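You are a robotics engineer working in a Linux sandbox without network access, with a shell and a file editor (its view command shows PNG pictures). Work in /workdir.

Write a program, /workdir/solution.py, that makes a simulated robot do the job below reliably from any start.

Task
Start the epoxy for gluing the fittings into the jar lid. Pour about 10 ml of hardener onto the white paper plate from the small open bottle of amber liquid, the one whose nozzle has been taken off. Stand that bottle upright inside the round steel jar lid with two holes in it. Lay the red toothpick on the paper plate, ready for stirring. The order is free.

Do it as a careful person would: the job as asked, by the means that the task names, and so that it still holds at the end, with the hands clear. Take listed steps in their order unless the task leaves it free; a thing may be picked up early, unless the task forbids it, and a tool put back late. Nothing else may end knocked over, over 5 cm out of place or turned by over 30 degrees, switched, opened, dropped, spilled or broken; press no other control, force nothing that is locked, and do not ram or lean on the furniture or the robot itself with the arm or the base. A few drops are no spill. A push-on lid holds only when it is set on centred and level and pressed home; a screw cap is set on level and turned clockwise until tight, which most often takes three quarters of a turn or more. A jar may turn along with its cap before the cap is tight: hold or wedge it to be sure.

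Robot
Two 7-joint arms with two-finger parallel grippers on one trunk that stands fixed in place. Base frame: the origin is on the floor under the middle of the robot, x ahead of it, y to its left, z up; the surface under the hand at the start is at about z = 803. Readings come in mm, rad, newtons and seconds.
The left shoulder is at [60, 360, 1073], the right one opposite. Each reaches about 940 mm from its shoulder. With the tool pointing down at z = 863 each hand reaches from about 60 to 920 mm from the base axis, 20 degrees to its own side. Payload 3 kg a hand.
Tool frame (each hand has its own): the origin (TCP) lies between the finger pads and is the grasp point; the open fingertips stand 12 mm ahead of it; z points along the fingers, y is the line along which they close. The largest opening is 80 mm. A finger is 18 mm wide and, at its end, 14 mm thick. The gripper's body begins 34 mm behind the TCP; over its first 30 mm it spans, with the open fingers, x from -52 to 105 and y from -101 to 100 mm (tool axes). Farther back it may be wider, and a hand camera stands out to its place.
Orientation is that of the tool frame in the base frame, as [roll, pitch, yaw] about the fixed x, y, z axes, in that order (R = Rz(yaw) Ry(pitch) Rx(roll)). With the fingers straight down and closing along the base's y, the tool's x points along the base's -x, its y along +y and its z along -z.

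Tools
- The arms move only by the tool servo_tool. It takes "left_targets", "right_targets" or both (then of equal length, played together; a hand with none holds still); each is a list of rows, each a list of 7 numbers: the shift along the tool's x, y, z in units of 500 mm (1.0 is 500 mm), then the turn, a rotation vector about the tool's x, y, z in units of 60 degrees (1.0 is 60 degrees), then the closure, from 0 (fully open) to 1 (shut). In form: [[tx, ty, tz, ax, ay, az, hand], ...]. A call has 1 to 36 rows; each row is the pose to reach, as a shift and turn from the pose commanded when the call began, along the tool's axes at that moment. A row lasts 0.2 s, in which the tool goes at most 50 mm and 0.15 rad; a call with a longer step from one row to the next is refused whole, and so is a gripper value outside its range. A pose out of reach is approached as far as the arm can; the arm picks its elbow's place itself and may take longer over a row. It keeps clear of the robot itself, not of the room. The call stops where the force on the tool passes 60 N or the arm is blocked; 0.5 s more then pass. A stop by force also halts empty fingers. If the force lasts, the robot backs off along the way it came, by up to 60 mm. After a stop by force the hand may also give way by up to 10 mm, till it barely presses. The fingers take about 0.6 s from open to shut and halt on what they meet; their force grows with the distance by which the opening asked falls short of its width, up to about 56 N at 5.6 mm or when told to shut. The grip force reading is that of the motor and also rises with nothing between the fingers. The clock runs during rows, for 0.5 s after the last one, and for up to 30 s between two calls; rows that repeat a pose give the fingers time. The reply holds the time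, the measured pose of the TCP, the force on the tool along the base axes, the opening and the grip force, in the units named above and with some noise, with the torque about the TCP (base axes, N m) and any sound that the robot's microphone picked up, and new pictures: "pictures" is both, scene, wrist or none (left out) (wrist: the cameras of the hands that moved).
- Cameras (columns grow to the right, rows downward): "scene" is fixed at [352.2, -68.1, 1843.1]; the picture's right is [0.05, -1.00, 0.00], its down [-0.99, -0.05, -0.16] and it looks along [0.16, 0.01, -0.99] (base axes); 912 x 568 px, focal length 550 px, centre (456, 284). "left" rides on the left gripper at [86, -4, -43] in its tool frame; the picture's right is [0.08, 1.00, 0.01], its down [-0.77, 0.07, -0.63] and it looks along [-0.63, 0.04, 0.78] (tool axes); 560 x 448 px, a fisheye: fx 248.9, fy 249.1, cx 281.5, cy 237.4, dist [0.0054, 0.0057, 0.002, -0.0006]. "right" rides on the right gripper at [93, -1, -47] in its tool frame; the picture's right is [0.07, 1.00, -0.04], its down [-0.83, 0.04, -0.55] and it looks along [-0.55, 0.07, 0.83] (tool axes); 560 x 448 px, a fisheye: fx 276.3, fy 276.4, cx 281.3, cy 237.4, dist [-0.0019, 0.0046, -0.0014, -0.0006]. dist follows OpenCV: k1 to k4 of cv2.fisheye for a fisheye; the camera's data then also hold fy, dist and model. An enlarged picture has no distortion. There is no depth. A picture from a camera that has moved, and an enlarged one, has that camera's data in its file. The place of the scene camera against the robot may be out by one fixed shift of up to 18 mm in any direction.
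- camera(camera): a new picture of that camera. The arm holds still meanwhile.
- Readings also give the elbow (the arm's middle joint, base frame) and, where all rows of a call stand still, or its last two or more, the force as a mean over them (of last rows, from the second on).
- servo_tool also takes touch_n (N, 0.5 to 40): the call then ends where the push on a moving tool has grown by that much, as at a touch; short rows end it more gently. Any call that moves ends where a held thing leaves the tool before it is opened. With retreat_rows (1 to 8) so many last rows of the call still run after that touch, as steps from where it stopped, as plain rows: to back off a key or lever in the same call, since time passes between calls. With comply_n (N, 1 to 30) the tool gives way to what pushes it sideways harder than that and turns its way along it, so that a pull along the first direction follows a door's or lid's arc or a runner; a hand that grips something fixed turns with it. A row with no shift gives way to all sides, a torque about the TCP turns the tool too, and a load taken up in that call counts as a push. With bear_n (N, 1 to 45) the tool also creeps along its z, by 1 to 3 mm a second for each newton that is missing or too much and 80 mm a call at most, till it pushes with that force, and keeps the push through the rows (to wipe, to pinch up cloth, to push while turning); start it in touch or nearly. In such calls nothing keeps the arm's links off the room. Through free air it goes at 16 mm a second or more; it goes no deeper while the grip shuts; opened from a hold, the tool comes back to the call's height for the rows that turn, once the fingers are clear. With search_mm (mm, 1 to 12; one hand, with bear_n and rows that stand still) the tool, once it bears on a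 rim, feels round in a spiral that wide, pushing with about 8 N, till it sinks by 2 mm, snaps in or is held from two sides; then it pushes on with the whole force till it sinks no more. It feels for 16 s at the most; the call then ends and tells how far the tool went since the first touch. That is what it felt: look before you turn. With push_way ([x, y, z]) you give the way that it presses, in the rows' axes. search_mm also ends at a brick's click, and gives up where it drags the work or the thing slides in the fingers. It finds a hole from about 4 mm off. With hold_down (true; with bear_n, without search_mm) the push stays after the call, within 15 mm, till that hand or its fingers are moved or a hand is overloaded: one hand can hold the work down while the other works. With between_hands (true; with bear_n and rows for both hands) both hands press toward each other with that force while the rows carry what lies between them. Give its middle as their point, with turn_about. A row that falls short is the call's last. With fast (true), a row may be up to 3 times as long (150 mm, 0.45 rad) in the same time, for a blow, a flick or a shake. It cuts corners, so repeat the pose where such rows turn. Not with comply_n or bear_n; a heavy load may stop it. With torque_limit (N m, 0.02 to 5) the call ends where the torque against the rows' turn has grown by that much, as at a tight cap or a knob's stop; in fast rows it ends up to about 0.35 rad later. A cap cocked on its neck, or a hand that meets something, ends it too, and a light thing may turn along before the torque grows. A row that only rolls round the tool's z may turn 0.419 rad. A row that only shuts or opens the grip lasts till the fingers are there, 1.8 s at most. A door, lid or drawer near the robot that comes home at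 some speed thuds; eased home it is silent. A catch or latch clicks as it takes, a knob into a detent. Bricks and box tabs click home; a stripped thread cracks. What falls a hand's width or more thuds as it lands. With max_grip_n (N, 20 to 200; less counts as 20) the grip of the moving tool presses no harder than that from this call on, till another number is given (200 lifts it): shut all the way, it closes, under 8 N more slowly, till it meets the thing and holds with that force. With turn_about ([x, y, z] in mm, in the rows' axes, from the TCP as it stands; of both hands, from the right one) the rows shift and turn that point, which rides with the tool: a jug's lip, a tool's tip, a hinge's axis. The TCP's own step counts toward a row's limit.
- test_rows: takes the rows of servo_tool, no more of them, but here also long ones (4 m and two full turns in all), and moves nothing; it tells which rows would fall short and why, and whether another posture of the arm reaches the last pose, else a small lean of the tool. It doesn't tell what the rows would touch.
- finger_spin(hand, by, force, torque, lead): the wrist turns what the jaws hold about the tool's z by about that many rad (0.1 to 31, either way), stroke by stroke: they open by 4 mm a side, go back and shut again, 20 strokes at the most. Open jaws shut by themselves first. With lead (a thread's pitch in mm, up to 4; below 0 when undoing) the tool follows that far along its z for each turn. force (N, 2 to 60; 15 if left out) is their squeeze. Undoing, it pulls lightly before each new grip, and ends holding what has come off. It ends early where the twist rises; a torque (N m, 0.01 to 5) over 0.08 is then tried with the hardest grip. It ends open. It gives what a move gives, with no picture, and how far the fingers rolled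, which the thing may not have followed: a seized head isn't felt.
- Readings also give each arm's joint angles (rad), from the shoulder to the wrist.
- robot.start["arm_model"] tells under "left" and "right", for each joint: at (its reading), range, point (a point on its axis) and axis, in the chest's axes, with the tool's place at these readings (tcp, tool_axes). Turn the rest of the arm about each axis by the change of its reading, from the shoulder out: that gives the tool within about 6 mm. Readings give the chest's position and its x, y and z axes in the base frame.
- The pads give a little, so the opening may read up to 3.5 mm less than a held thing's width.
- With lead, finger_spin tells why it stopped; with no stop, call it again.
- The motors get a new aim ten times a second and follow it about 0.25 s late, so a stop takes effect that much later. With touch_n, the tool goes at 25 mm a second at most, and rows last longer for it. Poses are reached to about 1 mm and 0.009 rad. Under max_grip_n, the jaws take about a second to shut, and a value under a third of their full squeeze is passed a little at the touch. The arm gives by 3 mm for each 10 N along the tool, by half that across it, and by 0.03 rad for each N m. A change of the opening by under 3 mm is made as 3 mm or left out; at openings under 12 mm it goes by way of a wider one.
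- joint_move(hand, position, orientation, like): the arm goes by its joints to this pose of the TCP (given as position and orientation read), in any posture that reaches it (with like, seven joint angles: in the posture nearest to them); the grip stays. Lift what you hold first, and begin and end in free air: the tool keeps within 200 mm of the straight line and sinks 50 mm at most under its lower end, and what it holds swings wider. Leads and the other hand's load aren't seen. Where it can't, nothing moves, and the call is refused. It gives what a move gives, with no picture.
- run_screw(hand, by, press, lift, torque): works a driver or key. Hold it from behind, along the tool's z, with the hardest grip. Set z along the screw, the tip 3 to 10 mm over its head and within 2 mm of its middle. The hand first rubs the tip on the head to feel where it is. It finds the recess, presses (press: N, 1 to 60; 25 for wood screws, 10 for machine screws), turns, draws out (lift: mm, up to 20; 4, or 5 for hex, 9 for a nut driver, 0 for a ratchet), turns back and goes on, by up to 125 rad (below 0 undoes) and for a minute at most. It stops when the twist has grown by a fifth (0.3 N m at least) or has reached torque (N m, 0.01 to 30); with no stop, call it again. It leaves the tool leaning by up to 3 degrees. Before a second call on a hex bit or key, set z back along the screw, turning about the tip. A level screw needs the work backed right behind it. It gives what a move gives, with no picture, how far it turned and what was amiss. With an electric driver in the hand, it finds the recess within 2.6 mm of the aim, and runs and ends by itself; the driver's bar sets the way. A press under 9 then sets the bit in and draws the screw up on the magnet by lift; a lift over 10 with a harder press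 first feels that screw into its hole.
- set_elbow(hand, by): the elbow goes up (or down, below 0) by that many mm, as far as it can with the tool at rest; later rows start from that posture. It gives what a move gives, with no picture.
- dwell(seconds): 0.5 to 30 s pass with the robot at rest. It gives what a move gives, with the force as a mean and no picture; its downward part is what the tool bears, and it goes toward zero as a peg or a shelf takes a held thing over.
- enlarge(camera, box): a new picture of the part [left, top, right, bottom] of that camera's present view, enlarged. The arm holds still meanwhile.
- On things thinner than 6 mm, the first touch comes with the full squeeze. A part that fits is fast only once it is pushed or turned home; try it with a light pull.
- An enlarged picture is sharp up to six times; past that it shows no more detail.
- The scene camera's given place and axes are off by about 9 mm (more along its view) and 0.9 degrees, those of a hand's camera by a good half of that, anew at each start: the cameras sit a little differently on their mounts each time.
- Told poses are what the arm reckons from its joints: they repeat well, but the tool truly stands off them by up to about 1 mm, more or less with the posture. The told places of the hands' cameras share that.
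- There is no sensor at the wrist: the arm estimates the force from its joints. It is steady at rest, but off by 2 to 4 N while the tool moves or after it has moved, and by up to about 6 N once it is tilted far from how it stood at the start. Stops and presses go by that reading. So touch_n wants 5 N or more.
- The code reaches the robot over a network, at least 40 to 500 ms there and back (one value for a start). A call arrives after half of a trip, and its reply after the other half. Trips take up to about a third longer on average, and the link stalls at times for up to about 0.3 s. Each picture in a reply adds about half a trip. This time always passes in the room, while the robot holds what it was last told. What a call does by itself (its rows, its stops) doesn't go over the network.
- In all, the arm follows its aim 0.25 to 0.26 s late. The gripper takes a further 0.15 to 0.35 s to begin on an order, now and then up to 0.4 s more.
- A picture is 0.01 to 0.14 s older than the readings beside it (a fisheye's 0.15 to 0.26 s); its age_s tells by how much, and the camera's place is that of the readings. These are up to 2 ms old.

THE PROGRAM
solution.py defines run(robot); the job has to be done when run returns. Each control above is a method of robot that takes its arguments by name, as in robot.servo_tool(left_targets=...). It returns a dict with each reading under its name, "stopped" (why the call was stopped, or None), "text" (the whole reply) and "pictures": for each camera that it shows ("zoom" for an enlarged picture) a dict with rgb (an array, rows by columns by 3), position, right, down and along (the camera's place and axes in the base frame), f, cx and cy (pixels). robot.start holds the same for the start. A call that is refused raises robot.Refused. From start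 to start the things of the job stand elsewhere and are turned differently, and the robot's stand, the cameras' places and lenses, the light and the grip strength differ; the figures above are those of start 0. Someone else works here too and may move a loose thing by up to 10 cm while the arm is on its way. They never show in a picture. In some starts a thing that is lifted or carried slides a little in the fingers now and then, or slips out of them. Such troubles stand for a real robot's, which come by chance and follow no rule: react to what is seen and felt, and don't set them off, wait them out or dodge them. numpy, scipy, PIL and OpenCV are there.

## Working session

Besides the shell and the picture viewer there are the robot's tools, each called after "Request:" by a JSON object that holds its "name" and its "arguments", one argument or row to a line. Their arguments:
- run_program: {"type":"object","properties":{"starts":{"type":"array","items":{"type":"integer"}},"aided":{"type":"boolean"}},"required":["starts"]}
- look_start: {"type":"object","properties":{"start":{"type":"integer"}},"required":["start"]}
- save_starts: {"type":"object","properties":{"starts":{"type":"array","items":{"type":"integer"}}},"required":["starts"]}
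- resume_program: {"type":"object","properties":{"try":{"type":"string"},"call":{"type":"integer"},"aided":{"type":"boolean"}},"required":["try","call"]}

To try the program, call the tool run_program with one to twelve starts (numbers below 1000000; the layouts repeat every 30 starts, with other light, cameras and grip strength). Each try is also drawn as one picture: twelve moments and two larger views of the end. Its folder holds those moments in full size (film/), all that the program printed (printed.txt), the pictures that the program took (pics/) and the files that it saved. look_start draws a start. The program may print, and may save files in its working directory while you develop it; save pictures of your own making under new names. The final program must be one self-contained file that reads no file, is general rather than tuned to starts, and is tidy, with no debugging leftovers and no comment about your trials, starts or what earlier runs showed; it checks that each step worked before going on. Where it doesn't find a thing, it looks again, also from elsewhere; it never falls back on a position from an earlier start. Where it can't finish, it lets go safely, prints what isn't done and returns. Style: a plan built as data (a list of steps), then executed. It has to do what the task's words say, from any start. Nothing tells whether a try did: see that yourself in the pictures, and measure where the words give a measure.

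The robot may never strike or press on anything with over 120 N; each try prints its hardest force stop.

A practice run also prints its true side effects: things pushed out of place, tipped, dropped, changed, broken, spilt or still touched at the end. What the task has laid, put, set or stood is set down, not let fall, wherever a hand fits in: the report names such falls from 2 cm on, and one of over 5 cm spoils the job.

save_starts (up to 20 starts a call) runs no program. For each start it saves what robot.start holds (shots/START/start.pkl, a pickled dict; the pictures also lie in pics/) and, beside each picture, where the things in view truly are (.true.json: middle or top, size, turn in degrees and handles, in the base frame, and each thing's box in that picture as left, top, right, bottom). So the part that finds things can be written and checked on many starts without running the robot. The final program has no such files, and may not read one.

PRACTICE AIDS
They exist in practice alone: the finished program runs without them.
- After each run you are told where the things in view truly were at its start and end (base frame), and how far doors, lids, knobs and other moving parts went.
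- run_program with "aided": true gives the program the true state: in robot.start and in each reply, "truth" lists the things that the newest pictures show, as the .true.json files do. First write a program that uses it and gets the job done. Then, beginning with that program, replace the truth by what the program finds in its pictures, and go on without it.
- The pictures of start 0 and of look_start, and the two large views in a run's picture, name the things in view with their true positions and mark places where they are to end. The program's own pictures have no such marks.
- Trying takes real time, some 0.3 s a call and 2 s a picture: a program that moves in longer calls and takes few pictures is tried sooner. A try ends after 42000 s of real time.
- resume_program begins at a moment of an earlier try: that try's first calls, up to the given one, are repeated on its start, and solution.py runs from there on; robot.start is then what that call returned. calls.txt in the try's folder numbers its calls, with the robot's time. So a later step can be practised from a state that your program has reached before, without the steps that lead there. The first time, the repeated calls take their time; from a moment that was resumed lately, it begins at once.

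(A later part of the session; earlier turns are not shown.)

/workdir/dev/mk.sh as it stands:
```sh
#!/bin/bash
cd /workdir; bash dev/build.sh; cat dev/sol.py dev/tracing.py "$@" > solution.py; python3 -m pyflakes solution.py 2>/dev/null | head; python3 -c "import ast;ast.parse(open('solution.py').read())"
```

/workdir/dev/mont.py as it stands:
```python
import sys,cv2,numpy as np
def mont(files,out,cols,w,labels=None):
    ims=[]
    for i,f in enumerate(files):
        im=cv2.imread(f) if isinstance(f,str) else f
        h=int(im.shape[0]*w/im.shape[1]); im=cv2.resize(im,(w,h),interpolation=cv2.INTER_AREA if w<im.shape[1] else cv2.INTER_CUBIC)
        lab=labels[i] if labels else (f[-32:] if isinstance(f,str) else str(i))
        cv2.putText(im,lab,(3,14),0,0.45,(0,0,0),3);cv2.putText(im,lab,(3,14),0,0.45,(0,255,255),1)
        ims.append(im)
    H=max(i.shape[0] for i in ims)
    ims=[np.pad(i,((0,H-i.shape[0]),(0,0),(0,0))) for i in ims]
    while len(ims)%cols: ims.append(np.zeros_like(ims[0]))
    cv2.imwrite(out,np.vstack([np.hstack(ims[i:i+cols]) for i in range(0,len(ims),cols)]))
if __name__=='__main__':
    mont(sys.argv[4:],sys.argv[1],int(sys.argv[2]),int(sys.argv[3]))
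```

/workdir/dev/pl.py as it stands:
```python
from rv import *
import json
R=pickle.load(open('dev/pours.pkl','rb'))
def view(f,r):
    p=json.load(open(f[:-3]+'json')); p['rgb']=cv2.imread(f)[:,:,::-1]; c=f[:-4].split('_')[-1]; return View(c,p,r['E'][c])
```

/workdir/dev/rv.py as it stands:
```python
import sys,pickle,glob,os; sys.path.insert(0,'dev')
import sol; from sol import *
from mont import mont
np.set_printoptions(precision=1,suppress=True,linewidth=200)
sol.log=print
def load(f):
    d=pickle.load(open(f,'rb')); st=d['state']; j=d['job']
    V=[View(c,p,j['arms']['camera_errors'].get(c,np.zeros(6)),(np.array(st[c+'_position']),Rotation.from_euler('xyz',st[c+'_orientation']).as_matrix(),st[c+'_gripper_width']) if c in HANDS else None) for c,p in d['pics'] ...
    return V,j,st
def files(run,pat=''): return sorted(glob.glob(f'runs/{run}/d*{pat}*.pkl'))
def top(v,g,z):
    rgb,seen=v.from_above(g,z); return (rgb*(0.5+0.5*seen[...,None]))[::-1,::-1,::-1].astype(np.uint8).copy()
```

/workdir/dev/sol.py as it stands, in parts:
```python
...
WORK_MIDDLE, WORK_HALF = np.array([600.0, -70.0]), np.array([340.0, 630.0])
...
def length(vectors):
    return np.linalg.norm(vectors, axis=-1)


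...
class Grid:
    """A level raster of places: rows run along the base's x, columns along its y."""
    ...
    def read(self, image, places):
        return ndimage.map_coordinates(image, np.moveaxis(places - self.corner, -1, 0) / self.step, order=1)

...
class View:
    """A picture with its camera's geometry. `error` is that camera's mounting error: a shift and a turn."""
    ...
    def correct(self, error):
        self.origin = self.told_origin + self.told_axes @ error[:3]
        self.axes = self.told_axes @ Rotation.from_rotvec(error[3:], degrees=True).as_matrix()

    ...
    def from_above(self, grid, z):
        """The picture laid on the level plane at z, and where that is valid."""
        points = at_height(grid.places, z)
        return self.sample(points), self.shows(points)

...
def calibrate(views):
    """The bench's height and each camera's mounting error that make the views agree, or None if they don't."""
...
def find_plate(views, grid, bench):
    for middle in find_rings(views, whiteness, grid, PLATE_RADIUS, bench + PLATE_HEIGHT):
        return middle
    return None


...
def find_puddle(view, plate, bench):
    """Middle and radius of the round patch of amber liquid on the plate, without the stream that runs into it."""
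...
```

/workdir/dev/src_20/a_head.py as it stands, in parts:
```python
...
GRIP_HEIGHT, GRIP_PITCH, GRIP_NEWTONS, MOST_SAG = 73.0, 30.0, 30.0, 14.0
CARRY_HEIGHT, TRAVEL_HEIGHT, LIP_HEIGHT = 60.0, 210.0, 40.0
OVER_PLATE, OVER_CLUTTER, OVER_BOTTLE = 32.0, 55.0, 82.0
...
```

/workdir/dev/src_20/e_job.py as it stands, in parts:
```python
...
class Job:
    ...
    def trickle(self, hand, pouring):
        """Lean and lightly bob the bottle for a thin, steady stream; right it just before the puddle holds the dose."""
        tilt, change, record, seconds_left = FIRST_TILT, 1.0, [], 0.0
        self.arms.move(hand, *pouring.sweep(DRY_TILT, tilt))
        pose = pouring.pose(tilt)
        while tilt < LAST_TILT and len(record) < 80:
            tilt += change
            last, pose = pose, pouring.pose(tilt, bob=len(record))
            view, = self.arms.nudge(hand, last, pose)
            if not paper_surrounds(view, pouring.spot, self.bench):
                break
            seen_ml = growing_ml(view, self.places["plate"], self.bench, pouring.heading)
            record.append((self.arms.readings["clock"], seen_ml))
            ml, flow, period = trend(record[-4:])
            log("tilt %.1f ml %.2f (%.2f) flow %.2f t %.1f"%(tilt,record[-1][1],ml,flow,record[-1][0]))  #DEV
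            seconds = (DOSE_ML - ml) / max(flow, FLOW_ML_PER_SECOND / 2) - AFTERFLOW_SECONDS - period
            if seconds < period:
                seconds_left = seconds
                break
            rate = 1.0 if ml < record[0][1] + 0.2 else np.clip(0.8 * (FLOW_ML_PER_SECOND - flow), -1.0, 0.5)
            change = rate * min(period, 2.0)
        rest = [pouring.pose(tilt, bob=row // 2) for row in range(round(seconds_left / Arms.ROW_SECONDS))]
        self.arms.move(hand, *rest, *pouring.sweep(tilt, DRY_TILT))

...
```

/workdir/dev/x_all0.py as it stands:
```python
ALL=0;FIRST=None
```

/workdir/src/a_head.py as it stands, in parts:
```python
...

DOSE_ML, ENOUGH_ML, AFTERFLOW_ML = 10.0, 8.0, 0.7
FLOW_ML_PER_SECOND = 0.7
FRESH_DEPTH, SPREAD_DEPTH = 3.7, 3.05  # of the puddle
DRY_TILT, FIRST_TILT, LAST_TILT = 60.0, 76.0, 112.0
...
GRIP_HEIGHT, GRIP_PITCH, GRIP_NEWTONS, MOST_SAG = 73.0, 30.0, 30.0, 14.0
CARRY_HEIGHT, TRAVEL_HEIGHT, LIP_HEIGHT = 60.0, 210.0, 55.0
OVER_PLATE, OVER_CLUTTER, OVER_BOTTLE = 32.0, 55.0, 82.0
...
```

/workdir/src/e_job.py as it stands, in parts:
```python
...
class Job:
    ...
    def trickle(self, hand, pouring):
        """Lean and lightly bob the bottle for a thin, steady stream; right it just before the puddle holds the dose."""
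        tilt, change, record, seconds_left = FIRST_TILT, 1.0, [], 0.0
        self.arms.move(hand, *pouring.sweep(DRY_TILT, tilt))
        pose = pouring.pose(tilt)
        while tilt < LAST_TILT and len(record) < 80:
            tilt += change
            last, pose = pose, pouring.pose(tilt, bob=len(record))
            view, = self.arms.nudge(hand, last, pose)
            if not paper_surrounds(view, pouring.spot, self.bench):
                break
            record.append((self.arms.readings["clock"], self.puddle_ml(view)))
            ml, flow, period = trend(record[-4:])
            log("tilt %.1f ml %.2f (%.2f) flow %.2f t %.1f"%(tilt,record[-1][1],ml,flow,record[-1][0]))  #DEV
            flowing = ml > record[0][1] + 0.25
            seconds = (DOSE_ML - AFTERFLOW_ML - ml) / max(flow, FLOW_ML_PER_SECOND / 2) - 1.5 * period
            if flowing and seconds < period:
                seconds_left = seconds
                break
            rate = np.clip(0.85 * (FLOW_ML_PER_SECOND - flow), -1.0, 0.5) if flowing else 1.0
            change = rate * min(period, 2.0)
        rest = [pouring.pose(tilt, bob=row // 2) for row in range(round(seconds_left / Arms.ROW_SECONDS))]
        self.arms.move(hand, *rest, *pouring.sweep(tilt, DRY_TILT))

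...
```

```bash
cd /workdir && python3 - <<'P'
import re
def sub(f,a,b):
    s=open(f).read(); assert s.count(a)==1,(f,a,s.count(a)); open(f,'w').write(s.replace(a,b))
sub('src/a_head.py','60.0, 210.0, 55.0','60.0, 210.0, 40.0')
sub('src/a_head.py','''DOSE_ML, ENOUGH_ML, AFTERFLOW_ML = 10.0, 8.0, 0.7
FLOW_ML_PER_SECOND = 0.7
''','''DOSE_ML, ENOUGH_ML, FLOW_ML_PER_SECOND = 10.0, 8.0, 0.8
AFTERFLOW_PERIODS = 2.4  # how long the stream runs on after the last picture, in times between two pictures
''')
sub('src/e_job.py','''            seconds = (DOSE_ML - AFTERFLOW_ML - ml) / max(flow, FLOW_ML_PER_SECOND / 2) - 1.5 * period
''','''            seconds = (DOSE_ML - ml) / np.mean([max(flow, 0), FLOW_ML_PER_SECOND]) - AFTERFLOW_PERIODS * period
''')
sub('src/e_job.py','np.clip(0.85 * (FLOW','np.clip(0.8 * (FLOW')
P
python3 - <<'P'
import pickle,numpy as np
R=pickle.load(open('/workdir/dev/replay2.pkl','rb'))
for d,r in list(R.items())[:20]:
    t=np.array(r['t']);m=np.array(r['ml']); f,now=np.polyfit(t[-4:]-t[-1],m[-4:],1); per=np.diff(t[-4:]).mean()
    wait=max(r['rest']-per-0.85,0)
    print(d[-8:],'now %.1f f %.2f per %.2f wait %.2f fin %.1f pred %.1f'%(now,f,per,wait,r['fin'],now+(f+.8)/2*(2.4*per+wait)))
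P
bash dev/mk.sh dev/x_dump.py dev/x_all0.py
```

```text
start130 now 8.8 f 0.84 per 1.17 wait 0.68 fin 12.1 pred 11.6
start131 now 8.7 f 0.68 per 1.00 wait 0.35 fin 9.9 pred 10.8
start132 now 8.7 f 1.03 per 0.83 wait 0.22 fin 9.7 pred 10.7
start133 now 8.0 f 0.89 per 1.30 wait 0.95 fin 12.1 pred 11.5
start134 now 6.2 f 1.15 per 0.97 wait 0.58 fin 8.5 pred 9.1
start135 now 8.1 f 1.16 per 0.87 wait 0.38 fin 9.8 pred 10.5
start136 now 8.2 f 1.20 per 0.87 wait 0.08 fin 9.7 pred 10.4
start137 now 8.7 f 0.90 per 0.90 wait 0.35 fin 10.3 pred 10.9
start138 now 8.9 f 0.91 per 0.83 wait 0.22 fin 9.9 pred 10.8
start139 now 9.1 f 0.88 per 0.83 wait 0.02 fin 10.4 pred 10.8
start140 now 8.6 f 0.99 per 0.83 wait 0.72 fin 10.4 pred 11.1
start141 now 7.5 f 0.97 per 0.90 wait 0.55 fin 9.2 pred 9.9
start142 now 8.9 f 0.92 per 0.83 wait 0.42 fin 9.8 pred 11.0
start143 now 9.3 f 1.13 per 0.93 wait 0.00 fin 10.9 pred 11.5
start144 now 9.6 f 0.84 per 1.00 wait 0.05 fin 9.5 pred 11.6
start145 now 8.7 f 0.83 per 1.00 wait 0.65 fin 9.9 pred 11.2
start146 now 9.1 f 0.82 per 0.90 wait 0.25 fin 9.7 pred 11.0
start147 now 9.0 f 0.79 per 1.00 wait 0.15 fin 10.3 pred 11.0
start148 now 6.3 f 1.00 per 1.50 wait 1.55 fin 10.8 pred 11.0
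start149 now 7.2 f 1.15 per 1.30 wait 0.45 fin 10.4 pred 10.7
```

```bash
cd /workdir && grep -l replay2 dev/*.py; ls -lt dev | head -8; cat dev/replay2.py 2>/dev/null | head -50
```

```text
dev/cf.py
dev/t_disc.py
total 57940
-rw-r--r-- 1 agent agent    53958 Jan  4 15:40 sol.py
-rw-r--r-- 1 agent agent     1335 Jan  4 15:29 t_fov.py
-rw-r--r-- 1 agent agent     1047 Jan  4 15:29 mkpour.py
-rw-r--r-- 1 agent agent     1503 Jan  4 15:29 replay.py
-rw-r--r-- 1 agent agent     1092 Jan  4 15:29 ends4.py
-rw-r--r-- 1 agent agent     1287 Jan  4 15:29 ends3.py
-rw-r--r-- 1 agent agent     1240 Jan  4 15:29 ends2.py
```

```bash
cd /workdir && cat dev/t_disc.py; cat dev/ends3.py
```

```text
from pl import *
ZZ=float(sys.argv[1])
def find_puddle(view, plate, bench):
    """Middle and radius of the round patch of amber liquid on the plate, without the stream that runs into it."""
    grid = Grid(plate, 100, 0.7)
    rgb, seen = view.from_above(grid, bench + PLATE_FLOOR + ZZ)
    seen &= length(grid.places - plate) < 100
    grey = blur(greyness(rgb), 1)
    wet = seen & (grey < 0.89 * np.percentile(np.append(grey[seen], 0), 70))
    depth = grid.step * ndimage.distance_transform_edt(ndimage.binary_fill_holes(ndimage.binary_closing(wet, iterations=4)))
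    middle, radius = grid.peak(depth)
    if radius < 3:
        return plate, 0.0
    edge = grid.places[(depth == grid.step) & (length(grid.places - middle) < 1.5 * radius)]
    disc = least_squares(lambda disc: length(edge - disc[:2]) - disc[2], [*middle, radius], loss="cauchy", f_scale=0.7,
                         bounds=([-np.inf, -np.inf, 0], [np.inf, np.inf, 1.3 * radius])).x
    return disc[:2], disc[2]
O=pickle.load(open('dev/replay.pkl','rb'))
for d,r in R.items():
    A=lambda f:np.pi*find_puddle(view(f,r),r['p'],r['z'])[1]**2/1000
    ml=[4*A(f) for f in r['low']]; e=[A(f) for f in r['end']]
    o=O['runs/'+d]; o.update(ml=ml[-len(o['t']):],said=A(r['after'])*3.3,fin=A(r['pick'])*3)
    if len(sys.argv)>2: print(d[-3:],'%.1f|'%A(r['before']),' '.join('%.1f'%m for m in ml[-13:]),'| after %.2f pick %.2f'%(A(r['after']),A(r['pick'])),'ratio %.2f'%(A(r['pick'])/A(r['after'])),'end',' '.join('%.2f'%x for x in e))
pickle.dump(O,open('dev/replay2.pkl','wb'))
import sys,glob,json,cv2,os
sys.path.insert(0,'dev'); sys.path.insert(0,'.')
from mont import mont
from old20 import *
def view(f,img=None):
    p=json.load(open(f[:-3]+'json')); im=cv2.imread(f)
    if img: im=cv2.resize(cv2.imread(img),im.shape[1::-1],interpolation=cv2.INTER_CUBIC)
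    p['rgb']=im[:,:,::-1]; return View(f[:-4].split('_')[-1],p)
def disc(v,p,z):
    w=wet_places(v,p,z)
    if len(w)<50: return 0
    return 2*cv2.minEnclosingCircle(w.astype(np.float32))[1]
ims=[];lab=[]
for d in sorted(glob.glob('runs/%s_*'%sys.argv[1])):
    fs=sorted(glob.glob(d+'/pics/*.png'))[3:10]; V=[view(f) for f in fs]
    z,E=calibrate(V); p=find_plate(V,Grid(WORK_MIDDLE,WORK_HALF,3.0),z)
    v=view(fs[-1],sorted(glob.glob(d+'/film/*.png'))[-1]); v.correct(E['scene'])
    W=[view(f) for f in sorted(glob.glob(d+'/pics/*.png'))[-7:-3]]
    for w in W: w.correct(E[w.camera])
    t=open(d+'/printed.txt').read()
    print(d[9:],'film dia %.1f'%disc(v,p,z),'wrist survey dia',*(['%.0f'%disc(w,p,z) for w in W] if 'about' in t else []),'| said',t.split('about')[-1].split()[0] if 'about' in t else '%.1f'%(float(t.split()[-1][:-1])*3.55e-3))
    ims.append(v.from_above(Grid(p,135,1.0),z+2)[0][::-1,::-1,::-1].astype(np.uint8).copy()); lab.append(d[9:])
mont(ims,'/tmp/m1.png',6,271,lab)
```

```bash
cd /workdir && python3 - <<'P'
import pickle,numpy as np
R=pickle.load(open('/workdir/dev/replay2.pkl','rb'))
for k in (2.4,2.6,2.8):
  E=[]
  for d,r in list(R.items())[:20]:
    t=np.array(r['t']);m=np.array(r['ml'])*.925; f,now=np.polyfit(t[-4:]-t[-1],m[-4:],1); per=np.diff(t[-4:]).mean()
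    wait=max(r['rest']-per-0.85,0); pred=now+(f+.8)/2*(k*per+wait)
    E.append((r['said']*3.7/3.3-pred,r['fin']*3.05/3-pred,per))
  E=np.array(E); print(k,E.mean(0).round(2),E.std(0).round(2),E.min(0).round(1),E.max(0).round(1),np.corrcoef(E.T)[2,:2].round(2))
P
```

```text
2.4 [0.27 0.21 0.99] [0.4  0.59 0.18] [-0.5 -1.1  0.8] [1.1 1.6 1.5] [0.5  0.53]
2.6 [0.1  0.05 0.99] [0.39 0.58 0.18] [-0.6 -1.3  0.8] [0.9 1.4 1.5] [0.43 0.49]
2.8 [-0.06 -0.12  0.99] [0.38 0.56 0.18] [-0.8 -1.5  0.8] [0.7 1.2 1.5] [0.36 0.45]
```

```bash
cd /workdir && sed -i 's/AFTERFLOW_PERIODS = 2.4/AFTERFLOW_PERIODS = 2.7/' src/a_head.py && bash dev/mk.sh dev/x_dump.py dev/x_all0.py && grep -n AFTERFLOW solution.py
```

```text
30:AFTERFLOW_PERIODS = 2.7  # how long the stream runs on after the last picture, in times between two pictures
951:            seconds = (DOSE_ML - ml) / np.mean([max(flow, 0), FLOW_ML_PER_SECOND]) - AFTERFLOW_PERIODS * period
```

Request:
{"name": "run_program", "arguments": {
  "starts": [100,102,103],
  "aided": true
}}

```text
start 100: the program crashed; ended at 34 s after 9 calls; force stops 0; side effects: hardener is still touched; picture: runs/029_start100/film.png
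truly, at the start (base frame, mm): epoxy hardener bottle middle [430.0, 137.0, 854.0], turned 95.0 degrees; paper plate middle [723.0, 5.0, 806.0], turned -103.0 degrees; steel jar lid middle [527.0, -379.0, 811.0], turned 76.0 degrees; red toothpick middle [569.0, 17.0, 797.0], turned 60.0 degrees; hardener nozzle middle [586.0, 303.0, 817.0], turned -93.0 degrees; hardener tip cap middle [584.0, 281.0, 807.0], turned -93.0 degrees; blue toothpick middle [739.0, 370.0, 797.0], turned -48.0 degrees; brass ball valve middle [811.0, 260.0, 804.0], turned -93.0 degrees; red valve lever middle [822.0, 247.0, 809.0], turned to 24.0 degrees (shut 90.0, open 0.0); green toothpick middle [735.0, 421.0, 797.0], turned -140.0 degrees; blue shop towel middle [755.0, -319.0, 807.0], its own corners [[696.0, -256.0, 799.0], [692.0, -267.0, 804.0], [676.0, -276.0, 805.0], [697.0, -256.0, 814.0]], 29% lying open; resin tip cap middle [934.0, 49.0, 935.0], turned -68.0 degrees; wooden mixing stick middle [784.0, -161.0, 797.0], turned -3.0 degrees; resin nozzle middle [934.0, 49.0, 921.0], turned -68.0 degrees
truly, at the end (base frame, mm): 
truly, parts that move: red valve lever turns from 90 (shut) to 0 (open) degrees: 24 at the start, 24 to 24 on the way, 24 at the end
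Traceback (most recent call last):
  File "solution.py", line 1162, in run
    def run(robot): _run(_Spy(robot))
                    ~~~~^^^^^^^^^^^^^
  File "solution.py", line 1172, in _run
    a(job,*k)
    ~^^^^^^^^
  File "solution.py", line 1153, in g
    try: r=f(job,*a,**k)
           ~^^^^^^^^^^^^
  File "solution.py", line 860, in take_bottle
    self.check_hold(self.arms.look_from(hand, grasp.shifted(up=CARRY_HEIGHT), step=12)[0])
    ~~~~~~~~~~~~~~~^^^^^^^^^^^^^^^^^^^^^^^^^^^^^^^^^^^^^^^^^^^^^^^^^^^^^^^^^^^^^^^^^^^^^^^
  File "solution.py", line 866, in check_hold
    raise Failed("the bottle has slid too far in the fingers")
<run_path>.Failed: the bottle has slid too far in the fingers

start 102: the program ran to its end; ended at 127 s after 41 calls; force stops 0; side effects: hardener tipped; spilled 67 ml or g; hardener is still touched; something was spilt; picture: runs/029_start102/film.png
truly, at the start (base frame, mm): epoxy hardener bottle middle [427.0, 433.0, 853.0], turned 146.0 degrees; paper plate middle [494.0, -74.0, 805.0], turned -70.0 degrees; steel jar lid middle [733.0, 93.0, 810.0], turned 131.0 degrees; red toothpick middle [572.0, 189.0, 796.0], turned 111.0 degrees; hardener nozzle middle [520.0, 384.0, 816.0], turned -86.0 degrees; hardener tip cap middle [522.0, 361.0, 807.0], turned -86.0 degrees; green toothpick middle [631.0, 450.0, 796.0], turned -49.0 degrees; blue toothpick middle [690.0, 475.0, 796.0], turned -71.0 degrees; brass ball valve middle [749.0, 372.0, 803.0], turned -86.0 degrees
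truly, at the end (base frame, mm): epoxy hardener bottle middle [574.0, 345.0, 932.0], turned 152.0 degrees; paper plate middle [494.0, -74.0, 805.0], turned -70.0 degrees; steel jar lid middle [733.0, 93.0, 810.0], turned 131.0 degrees; red toothpick middle [572.0, 189.0, 796.0], turned 111.0 degrees; hardener tip cap middle [522.0, 361.0, 807.0], turned -86.0 degrees; hardener nozzle middle [520.0, 384.0, 816.0], turned -86.0 degrees; brass ball valve middle [749.0, 372.0, 803.0], turned -86.0 degrees; red valve lever middle [762.0, 360.0, 808.0], turned to 24.0 degrees (shut 90.0, open 0.0); air hose coupler middle [857.0, 383.0, 806.0], turned -32.0 degrees; hand brush middle [700.0, -613.0, 813.0], turned -136.0 degrees; vacuum gauge middle [963.0, 308.0, 814.0], turned -152.0 degrees
truly, parts that move: red valve lever turns from 90 (shut) to 0 (open) degrees: 24 at the start, 24 to 24 on the way, 24 at the end
said 10.27
spread 9.43

start 103: the program ran to its end; ended at 122 s after 47 calls; force stops 0; side effects: hardener tipped; spilled 50 ml or g; hardener is still touched; something was spilt; picture: runs/029_start103/film.png
truly, at the start (base frame, mm): 
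truly, at the end (base frame, mm): 
truly, parts that move: red valve lever turns from 90 (shut) to 0 (open) degrees: 24 at the start, 24 to 24 on the way, 24 at the end
said 9.37
spread 8.92
```

```bash
cd /workdir && for r in 028_start103 029_start103 029_start102; do echo == $r; ls runs/$r runs/$r/pics | tr '\n' ' ' | cut -c1-900; echo; grep -E "tilt|sag|ring" runs/$r/log.txt | cut -c1-80 | tail -22; done
```

```text
== 028_start103
runs/028_start103: calls.txt d001_survey.pkl d002_survey.pkl d003_survey.pkl d004_survey.pkl d006_take_bottle.pkl d007_take_bottle.pkl d009_take_bottle.pkl d010_pour.pkl d012_measure_puddle.pkl d014_trickle.pkl d015_trickle.pkl d016_trickle.pkl d017_trickle.pkl d018_trickle.pkl d019_trickle.pkl d020_trickle.pkl d021_trickle.pkl d022_trickle.pkl d023_trickle.pkl d024_trickle.pkl d025_trickle.pkl d026_trickle.pkl d027_trickle.pkl d028_trickle.pkl d029_trickle.pkl d030_trickle.pkl d031_trickle.pkl d032_trickle.pkl d033_trickle.pkl d034_trickle.pkl d036_measure_puddle.pkl d038_.pkl d047_.pkl d048_.pkl film film.png log.txt pics printed.txt solution.py  runs/028_start103/pics: 000_left.json 000_left.png 000_right.json 000_right.png 000_scene.json 000_scene.png 001_left.json 001_left.png 001_right.json 001_right.png 002_left.json 002_left.png 002_right.json 002_right.png 004_left.json 004_left

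tilt 77.0 ml 0.00 (0.00) flow 0.00 t 46.7
tilt 78.0 ml 0.00 (0.00) flow 0.00 t 47.8
tilt 79.1 ml 0.00 (0.00) flow 0.00 t 48.9
tilt 80.2 ml 0.00 (0.00) flow 0.00 t 50.1
tilt 81.3 ml 0.00 (0.00) flow 0.00 t 51.2
tilt 82.5 ml 0.00 (0.00) flow 0.00 t 52.4
tilt 83.6 ml 0.00 (0.00) flow 0.00 t 53.5
tilt 84.8 ml 0.00 (0.00) flow 0.00 t 54.7
tilt 85.9 ml 0.00 (0.00) flow 0.00 t 55.8
tilt 87.1 ml 0.00 (0.00) flow 0.00 t 57.0
tilt 88.2 ml 0.00 (0.00) flow 0.00 t 58.2
tilt 89.4 ml 0.00 (0.00) flow 0.00 t 59.3
tilt 90.6 ml 0.00 (0.00) flow 0.00 t 60.5
tilt 91.7 ml 0.41 (0.28) flow 0.11 t 61.6
tilt 92.3 ml 1.12 (0.95) flow 0.33 t 62.8
tilt 92.7 ml 2.20 (2.02) flow 0.64 t 63.9
tilt 92.7 ml 3.25 (3.19) flow 0.83 t 65.1
tilt 92.6 ml 4.28 (4.28) flow 0.92 t 66.2
tilt 92.4 ml 5.23 (5.24) flow 0.90 t 67.3
tilt 92.2 ml 6.42 (6.40) flow 0.93 t 68.5
tilt 92.0 ml 7.18 (7.26) flow 0.87 t 69.6
ring [662.4  31.3] 124.57081406323867 0.575
== 029_start103
runs/029_start103: calls.txt d001_survey.pkl d002_survey.pkl d003_survey.pkl d004_survey.pkl d006_take_bottle.pkl d007_take_bottle.pkl d009_take_bottle.pkl d010_pour.pkl d012_measure_puddle.pkl d014_trickle.pkl d015_trickle.pkl d016_trickle.pkl d017_trickle.pkl d018_trickle.pkl d019_trickle.pkl d020_trickle.pkl d021_trickle.pkl d022_trickle.pkl d023_trickle.pkl d024_trickle.pkl d025_trickle.pkl d026_trickle.pkl d027_trickle.pkl d028_trickle.pkl d029_trickle.pkl d030_trickle.pkl d031_trickle.pkl d032_trickle.pkl d033_trickle.pkl d035_measure_puddle.pkl d037_.pkl d046_.pkl d047_.pkl film film.png log.txt pics printed.txt solution.py  runs/029_start103/pics: 000_left.json 000_left.png 000_right.json 000_right.png 000_scene.json 000_scene.png 001_left.json 001_left.png 001_right.json 001_right.png 002_left.json 002_left.png 002_right.json 002_right.png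 004_left.json 004_left.png 004_right.js

ring [662.1  31.3] 124.23901247030919 0.55
tilt 77.0 ml 0.00 (0.00) flow 0.00 t 46.8
tilt 78.0 ml 0.00 (0.00) flow 0.00 t 48.0
tilt 79.2 ml 0.00 (0.00) flow 0.00 t 49.1
tilt 80.4 ml 0.00 (0.00) flow 0.00 t 50.2
tilt 81.5 ml 0.00 (0.00) flow 0.00 t 51.4
tilt 82.6 ml 0.00 (0.00) flow 0.00 t 52.6
tilt 83.8 ml 0.00 (0.00) flow 0.00 t 53.8
tilt 85.0 ml 0.00 (0.00) flow 0.00 t 55.0
tilt 86.2 ml 0.00 (0.00) flow 0.00 t 56.1
tilt 87.4 ml 0.00 (0.00) flow 0.00 t 57.3
tilt 88.5 ml 0.00 (0.00) flow 0.00 t 58.4
tilt 89.7 ml 0.00 (0.00) flow 0.00 t 59.5
tilt 90.8 ml 0.00 (0.00) flow 0.00 t 60.8
tilt 92.0 ml 0.00 (0.00) flow 0.00 t 61.9
tilt 93.1 ml 0.78 (0.53) flow 0.20 t 63.0
tilt 93.7 ml 1.57 (1.43) flow 0.49 t 64.2
tilt 94.0 ml 2.89 (2.72) flow 0.83 t 65.3
tilt 93.9 ml 4.27 (4.13) flow 1.04 t 66.4
tilt 93.7 ml 5.47 (5.55) flow 1.16 t 67.6
tilt 93.4 ml 6.80 (6.79) flow 1.13 t 68.7
ring [662.4  31.2] 124.22026287308248 0.5583333333333333
== 029_start102
runs/029_start102: calls.txt d001_survey.pkl d002_survey.pkl d003_survey.pkl d004_survey.pkl d006_take_bottle.pkl d007_take_bottle.pkl d009_take_bottle.pkl d010_pour.pkl d012_measure_puddle.pkl d014_trickle.pkl d015_trickle.pkl d016_trickle.pkl d017_trickle.pkl d018_trickle.pkl d019_trickle.pkl d020_trickle.pkl d021_trickle.pkl d022_trickle.pkl d023_trickle.pkl d024_trickle.pkl d025_trickle.pkl d026_trickle.pkl d027_trickle.pkl d029_measure_puddle.pkl d031_.pkl d040_.pkl d041_.pkl film film.png log.txt pics printed.txt solution.py  runs/029_start102/pics: 000_left.json 000_left.png 000_right.json 000_right.png 000_scene.json 000_scene.png 001_left.json 001_left.png 001_right.json 001_right.png 002_left.json 002_left.png 002_right.json 002_right.png 004_left.json 004_left.png 004_right.json 004_right.png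 005_scene.json 005_scene.png 008_left.json 008_left.png 009_left.json 009_left.png 01

sag 2
sag 2
ring [494.  -72.4] 124.19091366235749 0.43333333333333335
tilt 77.0 ml 0.00 (0.00) flow 0.00 t 48.8
tilt 78.0 ml 0.00 (0.00) flow 0.00 t 50.3
tilt 79.5 ml 0.00 (0.00) flow 0.00 t 51.8
tilt 81.0 ml 0.00 (0.00) flow 0.00 t 53.4
tilt 82.5 ml 0.00 (0.00) flow 0.00 t 54.9
tilt 84.1 ml 0.00 (0.00) flow 0.00 t 56.4
tilt 85.6 ml 0.00 (0.00) flow 0.00 t 57.8
tilt 87.1 ml 0.00 (0.00) flow 0.00 t 59.4
tilt 88.6 ml 0.75 (0.54) flow 0.15 t 61.0
tilt 89.3 ml 0.92 (0.94) flow 0.22 t 62.5
tilt 90.1 ml 1.74 (1.66) flow 0.35 t 64.0
tilt 90.6 ml 3.18 (2.86) flow 0.54 t 65.5
tilt 90.9 ml 4.49 (4.40) flow 0.81 t 67.0
tilt 90.9 ml 6.00 (5.96) flow 0.94 t 68.5
ring [494.2 -72.7] 124.00588923556751 0.43333333333333335
```

View /workdir/runs/029_start103/film.png

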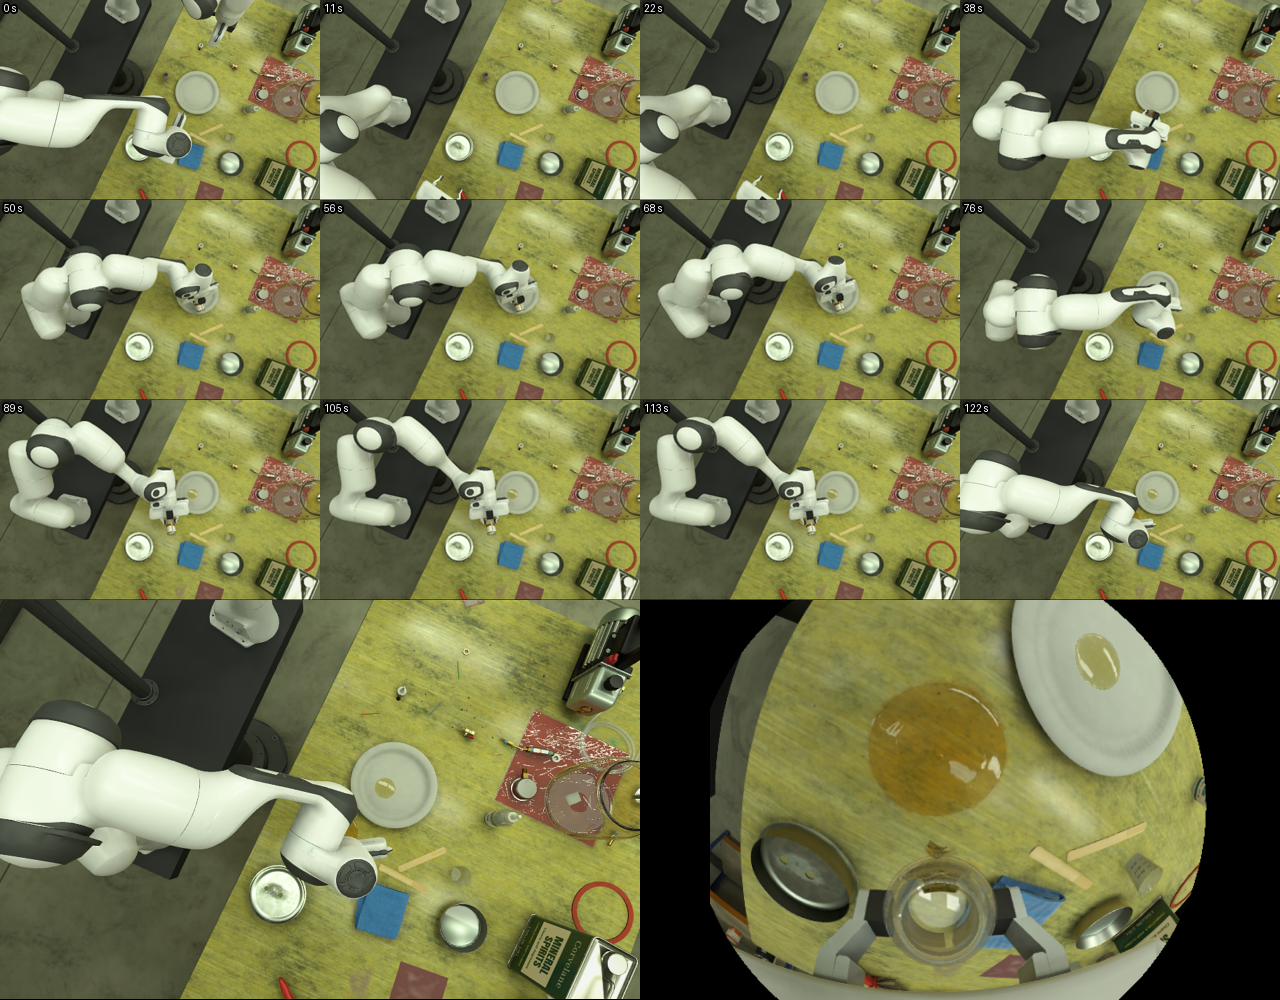

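```bash
cd /workdir && grep -l "dev calibration" runs/*/solution.py | cut -d/ -f2 | while read r; do echo "$r $(tail -1 runs/$r/solution.py) | $(tr '\n' ' ' < runs/$r/printed.txt | cut -c1-100) | $(grep -o 'LIP_HEIGHT = .*' runs/$r/solution.py) | $(grep -o 'P.sweep(85,1[0-9]*)' runs/$r/solution.py) $(grep -o 'P.pose(1[0-9]*),[0-9]*' runs/$r/solution.py)"; done; cat dev/ends4.py; cat dev/pl.py
```

```text
018_start100 ALL=1 |  | LIP_HEIGHT = 60.0, 210.0, 40.0 | P.sweep(85,118) P.pose(118),25
018_start101 ALL=1 | Traceback (most recent call last):   File "<frozen runpy>", line 203, in _run_module_as_main   File  | LIP_HEIGHT = 60.0, 210.0, 40.0 | P.sweep(85,118) P.pose(118),25
018_start102 ALL=1 |  | LIP_HEIGHT = 60.0, 210.0, 40.0 | P.sweep(85,118) P.pose(118),25
018_start103 ALL=1 |  | LIP_HEIGHT = 60.0, 210.0, 40.0 | P.sweep(85,118) P.pose(118),25
019_start100 ALL=0 | t 1.2 area 2961; t 6.1 area 2968; t 15.0 area 2984; t 38.2 area 2964;   | LIP_HEIGHT = 60.0, 210.0, 40.0 | P.sweep(85,118) P.pose(118),25
019_start102 ALL=0 | t 1.6 area 3182; t 7.5 area 3174; t 17.4 area 3176; t 42.3 area 3478;   | LIP_HEIGHT = 60.0, 210.0, 40.0 | P.sweep(85,118) P.pose(118),25
019_start103 ALL=0 | t 1.4 area 3238; t 6.7 area 3266; t 16.0 area 3275; t 39.8 area 3261;   | LIP_HEIGHT = 60.0, 210.0, 40.0 | P.sweep(85,118) P.pose(118),25
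020_start100 ALL=0 | t 1.2 area 2854; t 6.1 area 2863; t 15.0 area 2974; t 38.1 area 3174;   | LIP_HEIGHT = 60.0, 210.0, 40.0 | P.sweep(85,118) P.pose(118),25
020_start102 ALL=0 | t 1.7 area 2976; t 7.6 area 3335; t 17.6 area 3332; t 42.5 area 3322;   | LIP_HEIGHT = 60.0, 210.0, 40.0 | P.sweep(85,118) P.pose(118),25
020_start103 ALL=0 | t 1.4 area 2885; t 6.7 area 2921; t 16.0 area 2907; t 40.2 area 2910;   | LIP_HEIGHT = 60.0, 210.0, 40.0 | P.sweep(85,118) P.pose(118),25
025_start100 ALL=0 | t 1.2 area 2645; t 6.1 area 2662; t 15.0 area 2663; t 38.2 area 2668;   | LIP_HEIGHT = 60.0, 210.0, 40.0 | P.sweep(85,118) P.pose(118),25
025_start102 ALL=0 | t 1.6 area 2682; t 7.5 area 2683; t 17.4 area 2700; t 42.4 area 2696;   | LIP_HEIGHT = 60.0, 210.0, 40.0 | P.sweep(85,118) P.pose(118),25
025_start103 ALL=0 | t 1.3 area 2788; t 6.6 area 2796; t 16.0 area 2793; t 40.0 area 2792;   | LIP_HEIGHT = 60.0, 210.0, 40.0 | P.sweep(85,118) P.pose(118),25
028_start100 ALL=0;FIRST=None | said 10.22 spread 8.39  | LIP_HEIGHT = 60.0, 210.0, 55.0 | P.sweep(85,118) P.pose(118),25
028_start102 ALL=0;FIRST=None | said 10.98 spread 8.91  | LIP_HEIGHT = 60.0, 210.0, 55.0 | P.sweep(85,118) P.pose(118),25
028_start103 ALL=0;FIRST=None | said 10.07 spread 8.17  | LIP_HEIGHT = 60.0, 210.0, 55.0 | P.sweep(85,118) P.pose(118),25
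029_start100 ALL=0;FIRST=None | Traceback (most recent call last):   File "<frozen runpy>", line 203, in _run_module_as_main   File  | LIP_HEIGHT = 60.0, 210.0, 40.0 | P.sweep(85,118) P.pose(118),25
029_start102 ALL=0;FIRST=None | said 10.27 spread 9.43  | LIP_HEIGHT = 60.0, 210.0, 40.0 | P.sweep(85,118) P.pose(118),25
029_start103 ALL=0;FIRST=None | said 9.37 spread 8.92  | LIP_HEIGHT = 60.0, 210.0, 40.0 | P.sweep(85,118) P.pose(118),25
import sys,glob,json,cv2,os
sys.path.insert(0,'dev'); sys.path.insert(0,'.')
from mont import mont
from old20 import *
def view(f):
    p=json.load(open(f[:-3]+'json')); p['rgb']=cv2.imread(f)[:,:,::-1]; return View(f[:-4].split('_')[-1],p)
ims=[];lab=[]
for d in sys.argv[1:]:
    al=sorted(glob.glob('runs/'+d+'/pics/*.png')); V=[view(f) for f in al[3:10]]
    z,E=calibrate(V); p=find_plate(V,Grid(WORK_MIDDLE,WORK_HALF,3.0),z)
    W=[view(f) for f in al]
    for w in W: w.correct(E[w.camera])
    low=[i for i,w in enumerate(W) if w.origin[2]<z+150 and length(w.origin[:2]-p)<130]
    k=max(i for i in low if i-1 in low and i-2 in low)
    sel=[k-2,k-1,k,k+1,len(W)-8,len(W)-5]
    o=[]
    for i in range(low[0],len(W)):
        w=wet_places(W[i],p,z); o.append('%s:%d'%(os.path.basename(al[i])[:3],np.sqrt(len(w)*4/np.pi)))
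    print(d,*o)
    for i in sel:
        im=W[i].from_above(Grid(p,110,.8),z+2)[0][::-1,::-1,::-1].astype(np.uint8).copy()
        ims.append(im); lab.append(d[9:]+' '+os.path.basename(al[i])[:-4]+' h%.0f'%(W[i].origin[2]-z))
mont(ims,'/tmp/m1.png',6,276,lab)
from rv import *
import json
R=pickle.load(open('dev/pours.pkl','rb'))
def view(f,r):
    p=json.load(open(f[:-3]+'json')); p['rgb']=cv2.imread(f)[:,:,::-1]; c=f[:-4].split('_')[-1]; return View(c,p,r['E'][c])
```

```bash
cd /workdir && cat dev/rv.py | head -30; cat > dev/cal5.py <<'P'
import sys,glob,json,cv2,os
sys.path.insert(0,'dev'); sys.path.insert(0,'.')
from mont import mont
from sol import *
def view(f):
    p=json.load(open(f[:-3]+'json')); p['rgb']=cv2.imread(f)[:,:,::-1]; return View(f[:-4].split('_')[-1],p)
ims=[];lab=[]
for d in sys.argv[1:]:
    al=sorted(glob.glob('runs/'+d+'/pics/*.png')); V=[view(f) for f in al[3:10]]
    z,E=calibrate(V); p=find_plate(V,Grid(WORK_MIDDLE,WORK_HALF,3.0),z)
    W=[view(f) for f in al]
    for w in W: w.correct(E[w.camera])
    low=[i for i,w in enumerate(W) if w.origin[2]<z+150 and length(w.origin[:2]-p)<130]
    k=max(i for i in low if i-1 in low and i-2 in low)
    print(d,*['%s:%.1f'%(os.path.basename(al[i])[:3],2*find_puddle(W[i],p,z)[1]) for i in range(k-1,len(W))])
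    for i in (k+1,len(W)-1):
        im=W[i].from_above(Grid(p,110,.8),z+2)[0][::-1,::-1,::-1].astype(np.uint8).copy()
        ims.append(im); lab.append(d[:3]+' '+d[9:]+' '+os.path.basename(al[i])[:-4])
    ims.append(cv2.resize(cv2.imread(al[-1])[:,56:504],(276,276))); lab.append('')
mont(ims,'/tmp/m1.png',6,276,lab)
P
python3 dev/cal5.py 019_start103 020_start103 025_start103 028_start103 029_start103 019_start102 020_start102 025_start102 028_start102 029_start102 2>&1 | tail -12
```

```text
import sys,pickle,glob,os; sys.path.insert(0,'dev')
import sol; from sol import *
from mont import mont
np.set_printoptions(precision=1,suppress=True,linewidth=200)
sol.log=print
def load(f):
    d=pickle.load(open(f,'rb')); st=d['state']; j=d['job']
    V=[View(c,p,j['arms']['camera_errors'].get(c,np.zeros(6)),(np.array(st[c+'_position']),Rotation.from_euler('xyz',st[c+'_orientation']).as_matrix(),st[c+'_gripper_width']) if c in HANDS else None) for c,p in d['pics'].items()]
    return V,j,st
def files(run,pat=''): return sorted(glob.glob(f'runs/{run}/d*{pat}*.pkl'))
def top(v,g,z):
    rgb,seen=v.from_above(g,z); return (rgb*(0.5+0.5*seen[...,None]))[::-1,::-1,::-1].astype(np.uint8).copy()
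019_start103 048:65.6 055:65.5 070:0.0 071:72.7
020_start103 055:61.8 062:61.8 077:0.0 078:68.0
025_start103 054:60.6 061:60.7 076:0.0 077:63.9
028_start103 043:49.9 045:58.9 048:58.5 063:0.0 064:58.7
029_start103 042:48.4 044:56.8 047:61.0 061:0.0 062:61.3
019_start102 044:64.4 051:67.1 066:0.0 067:0.0
020_start102 047:66.3 054:66.2 069:0.0 070:0.0
025_start102 045:59.9 052:59.7 067:0.0 068:0.0
028_start102 036:48.7 039:61.5 041:60.9 056:0.0 057:0.0
029_start102 036:45.5 039:59.4 041:62.7 056:0.0 057:0.0
```

View /tmp/m1.png

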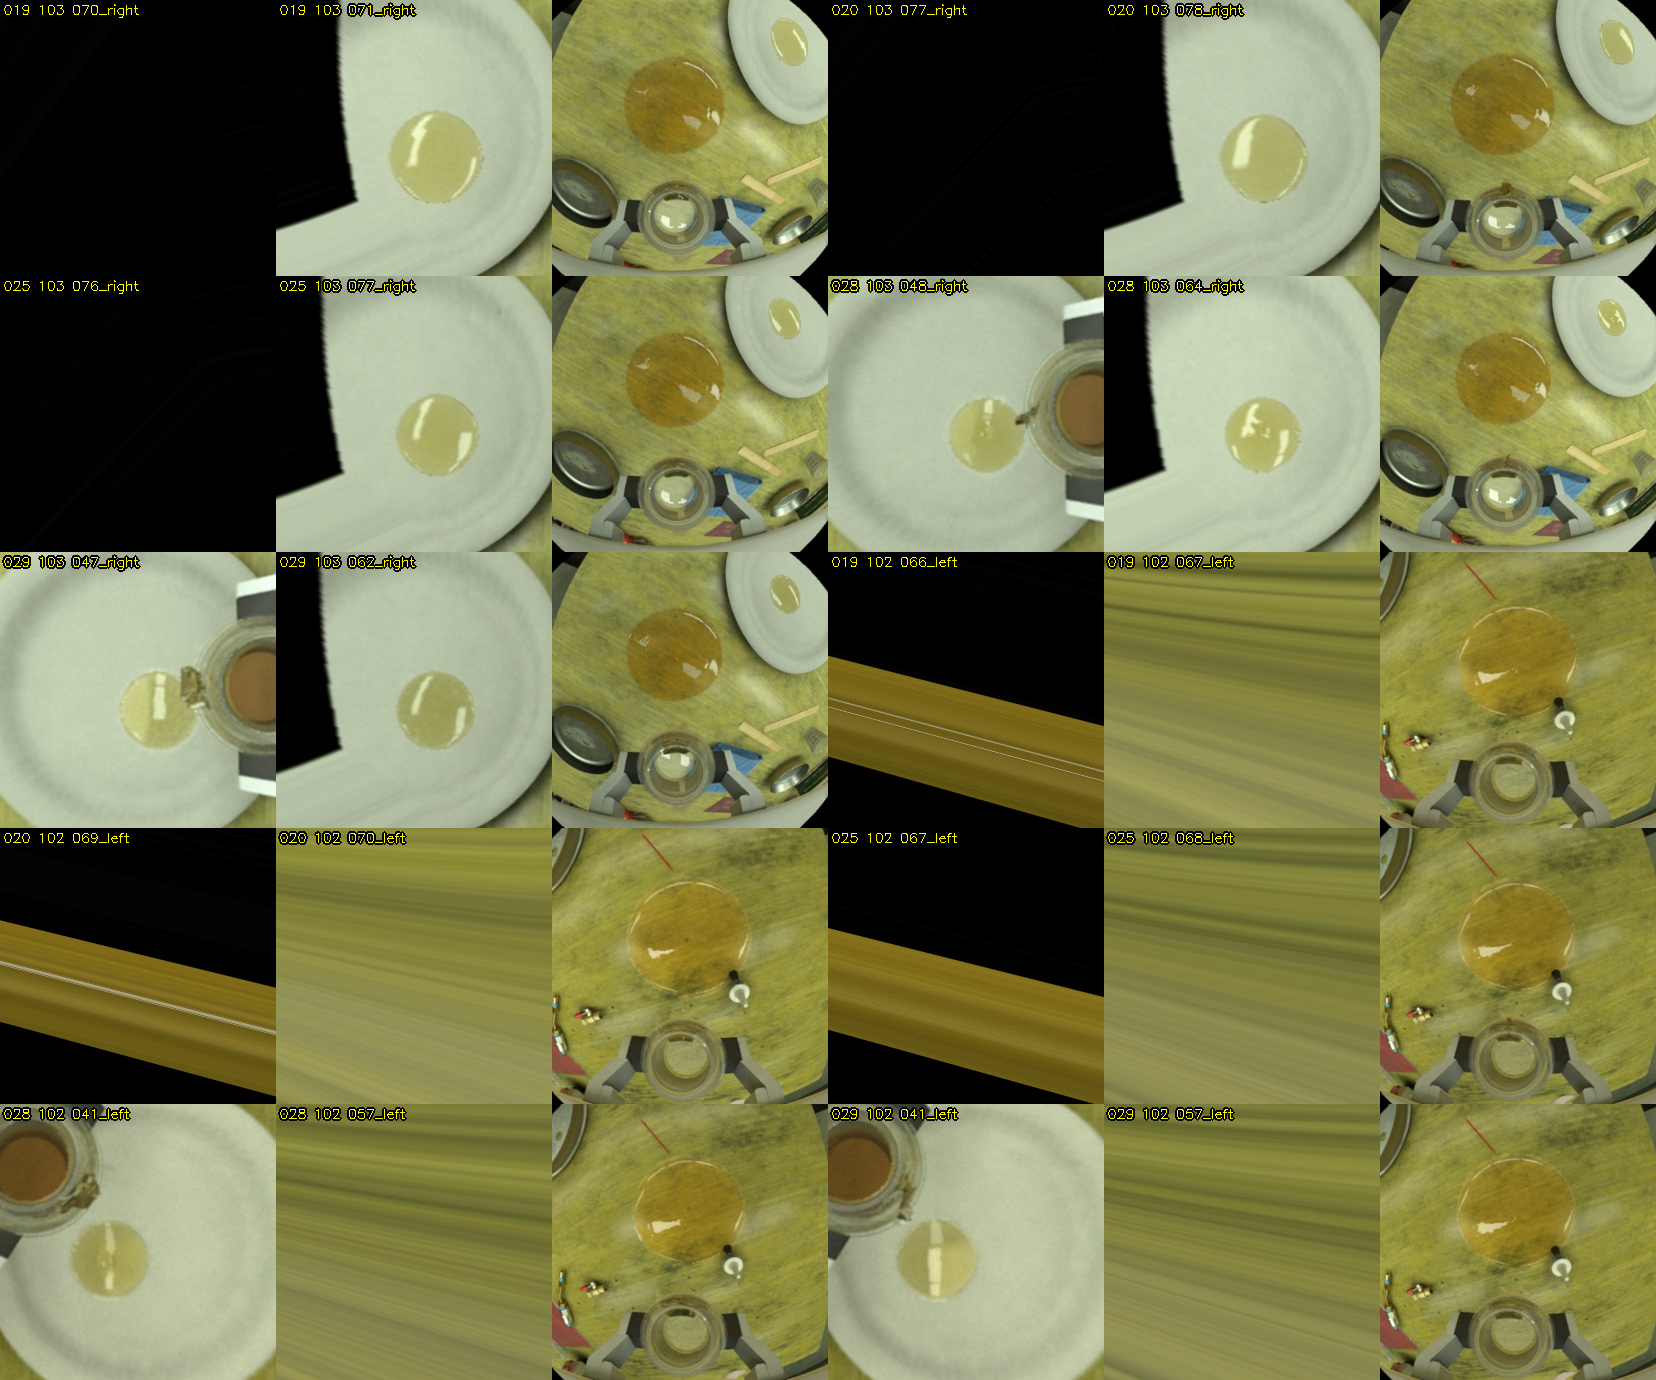

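```bash
cd /workdir && bash dev/mk.sh dev/x_dump.py dev/x_top.py && tail -1 solution.py
```

```text
ALL=0;FIRST=(7.3,4.0,6.5)
```

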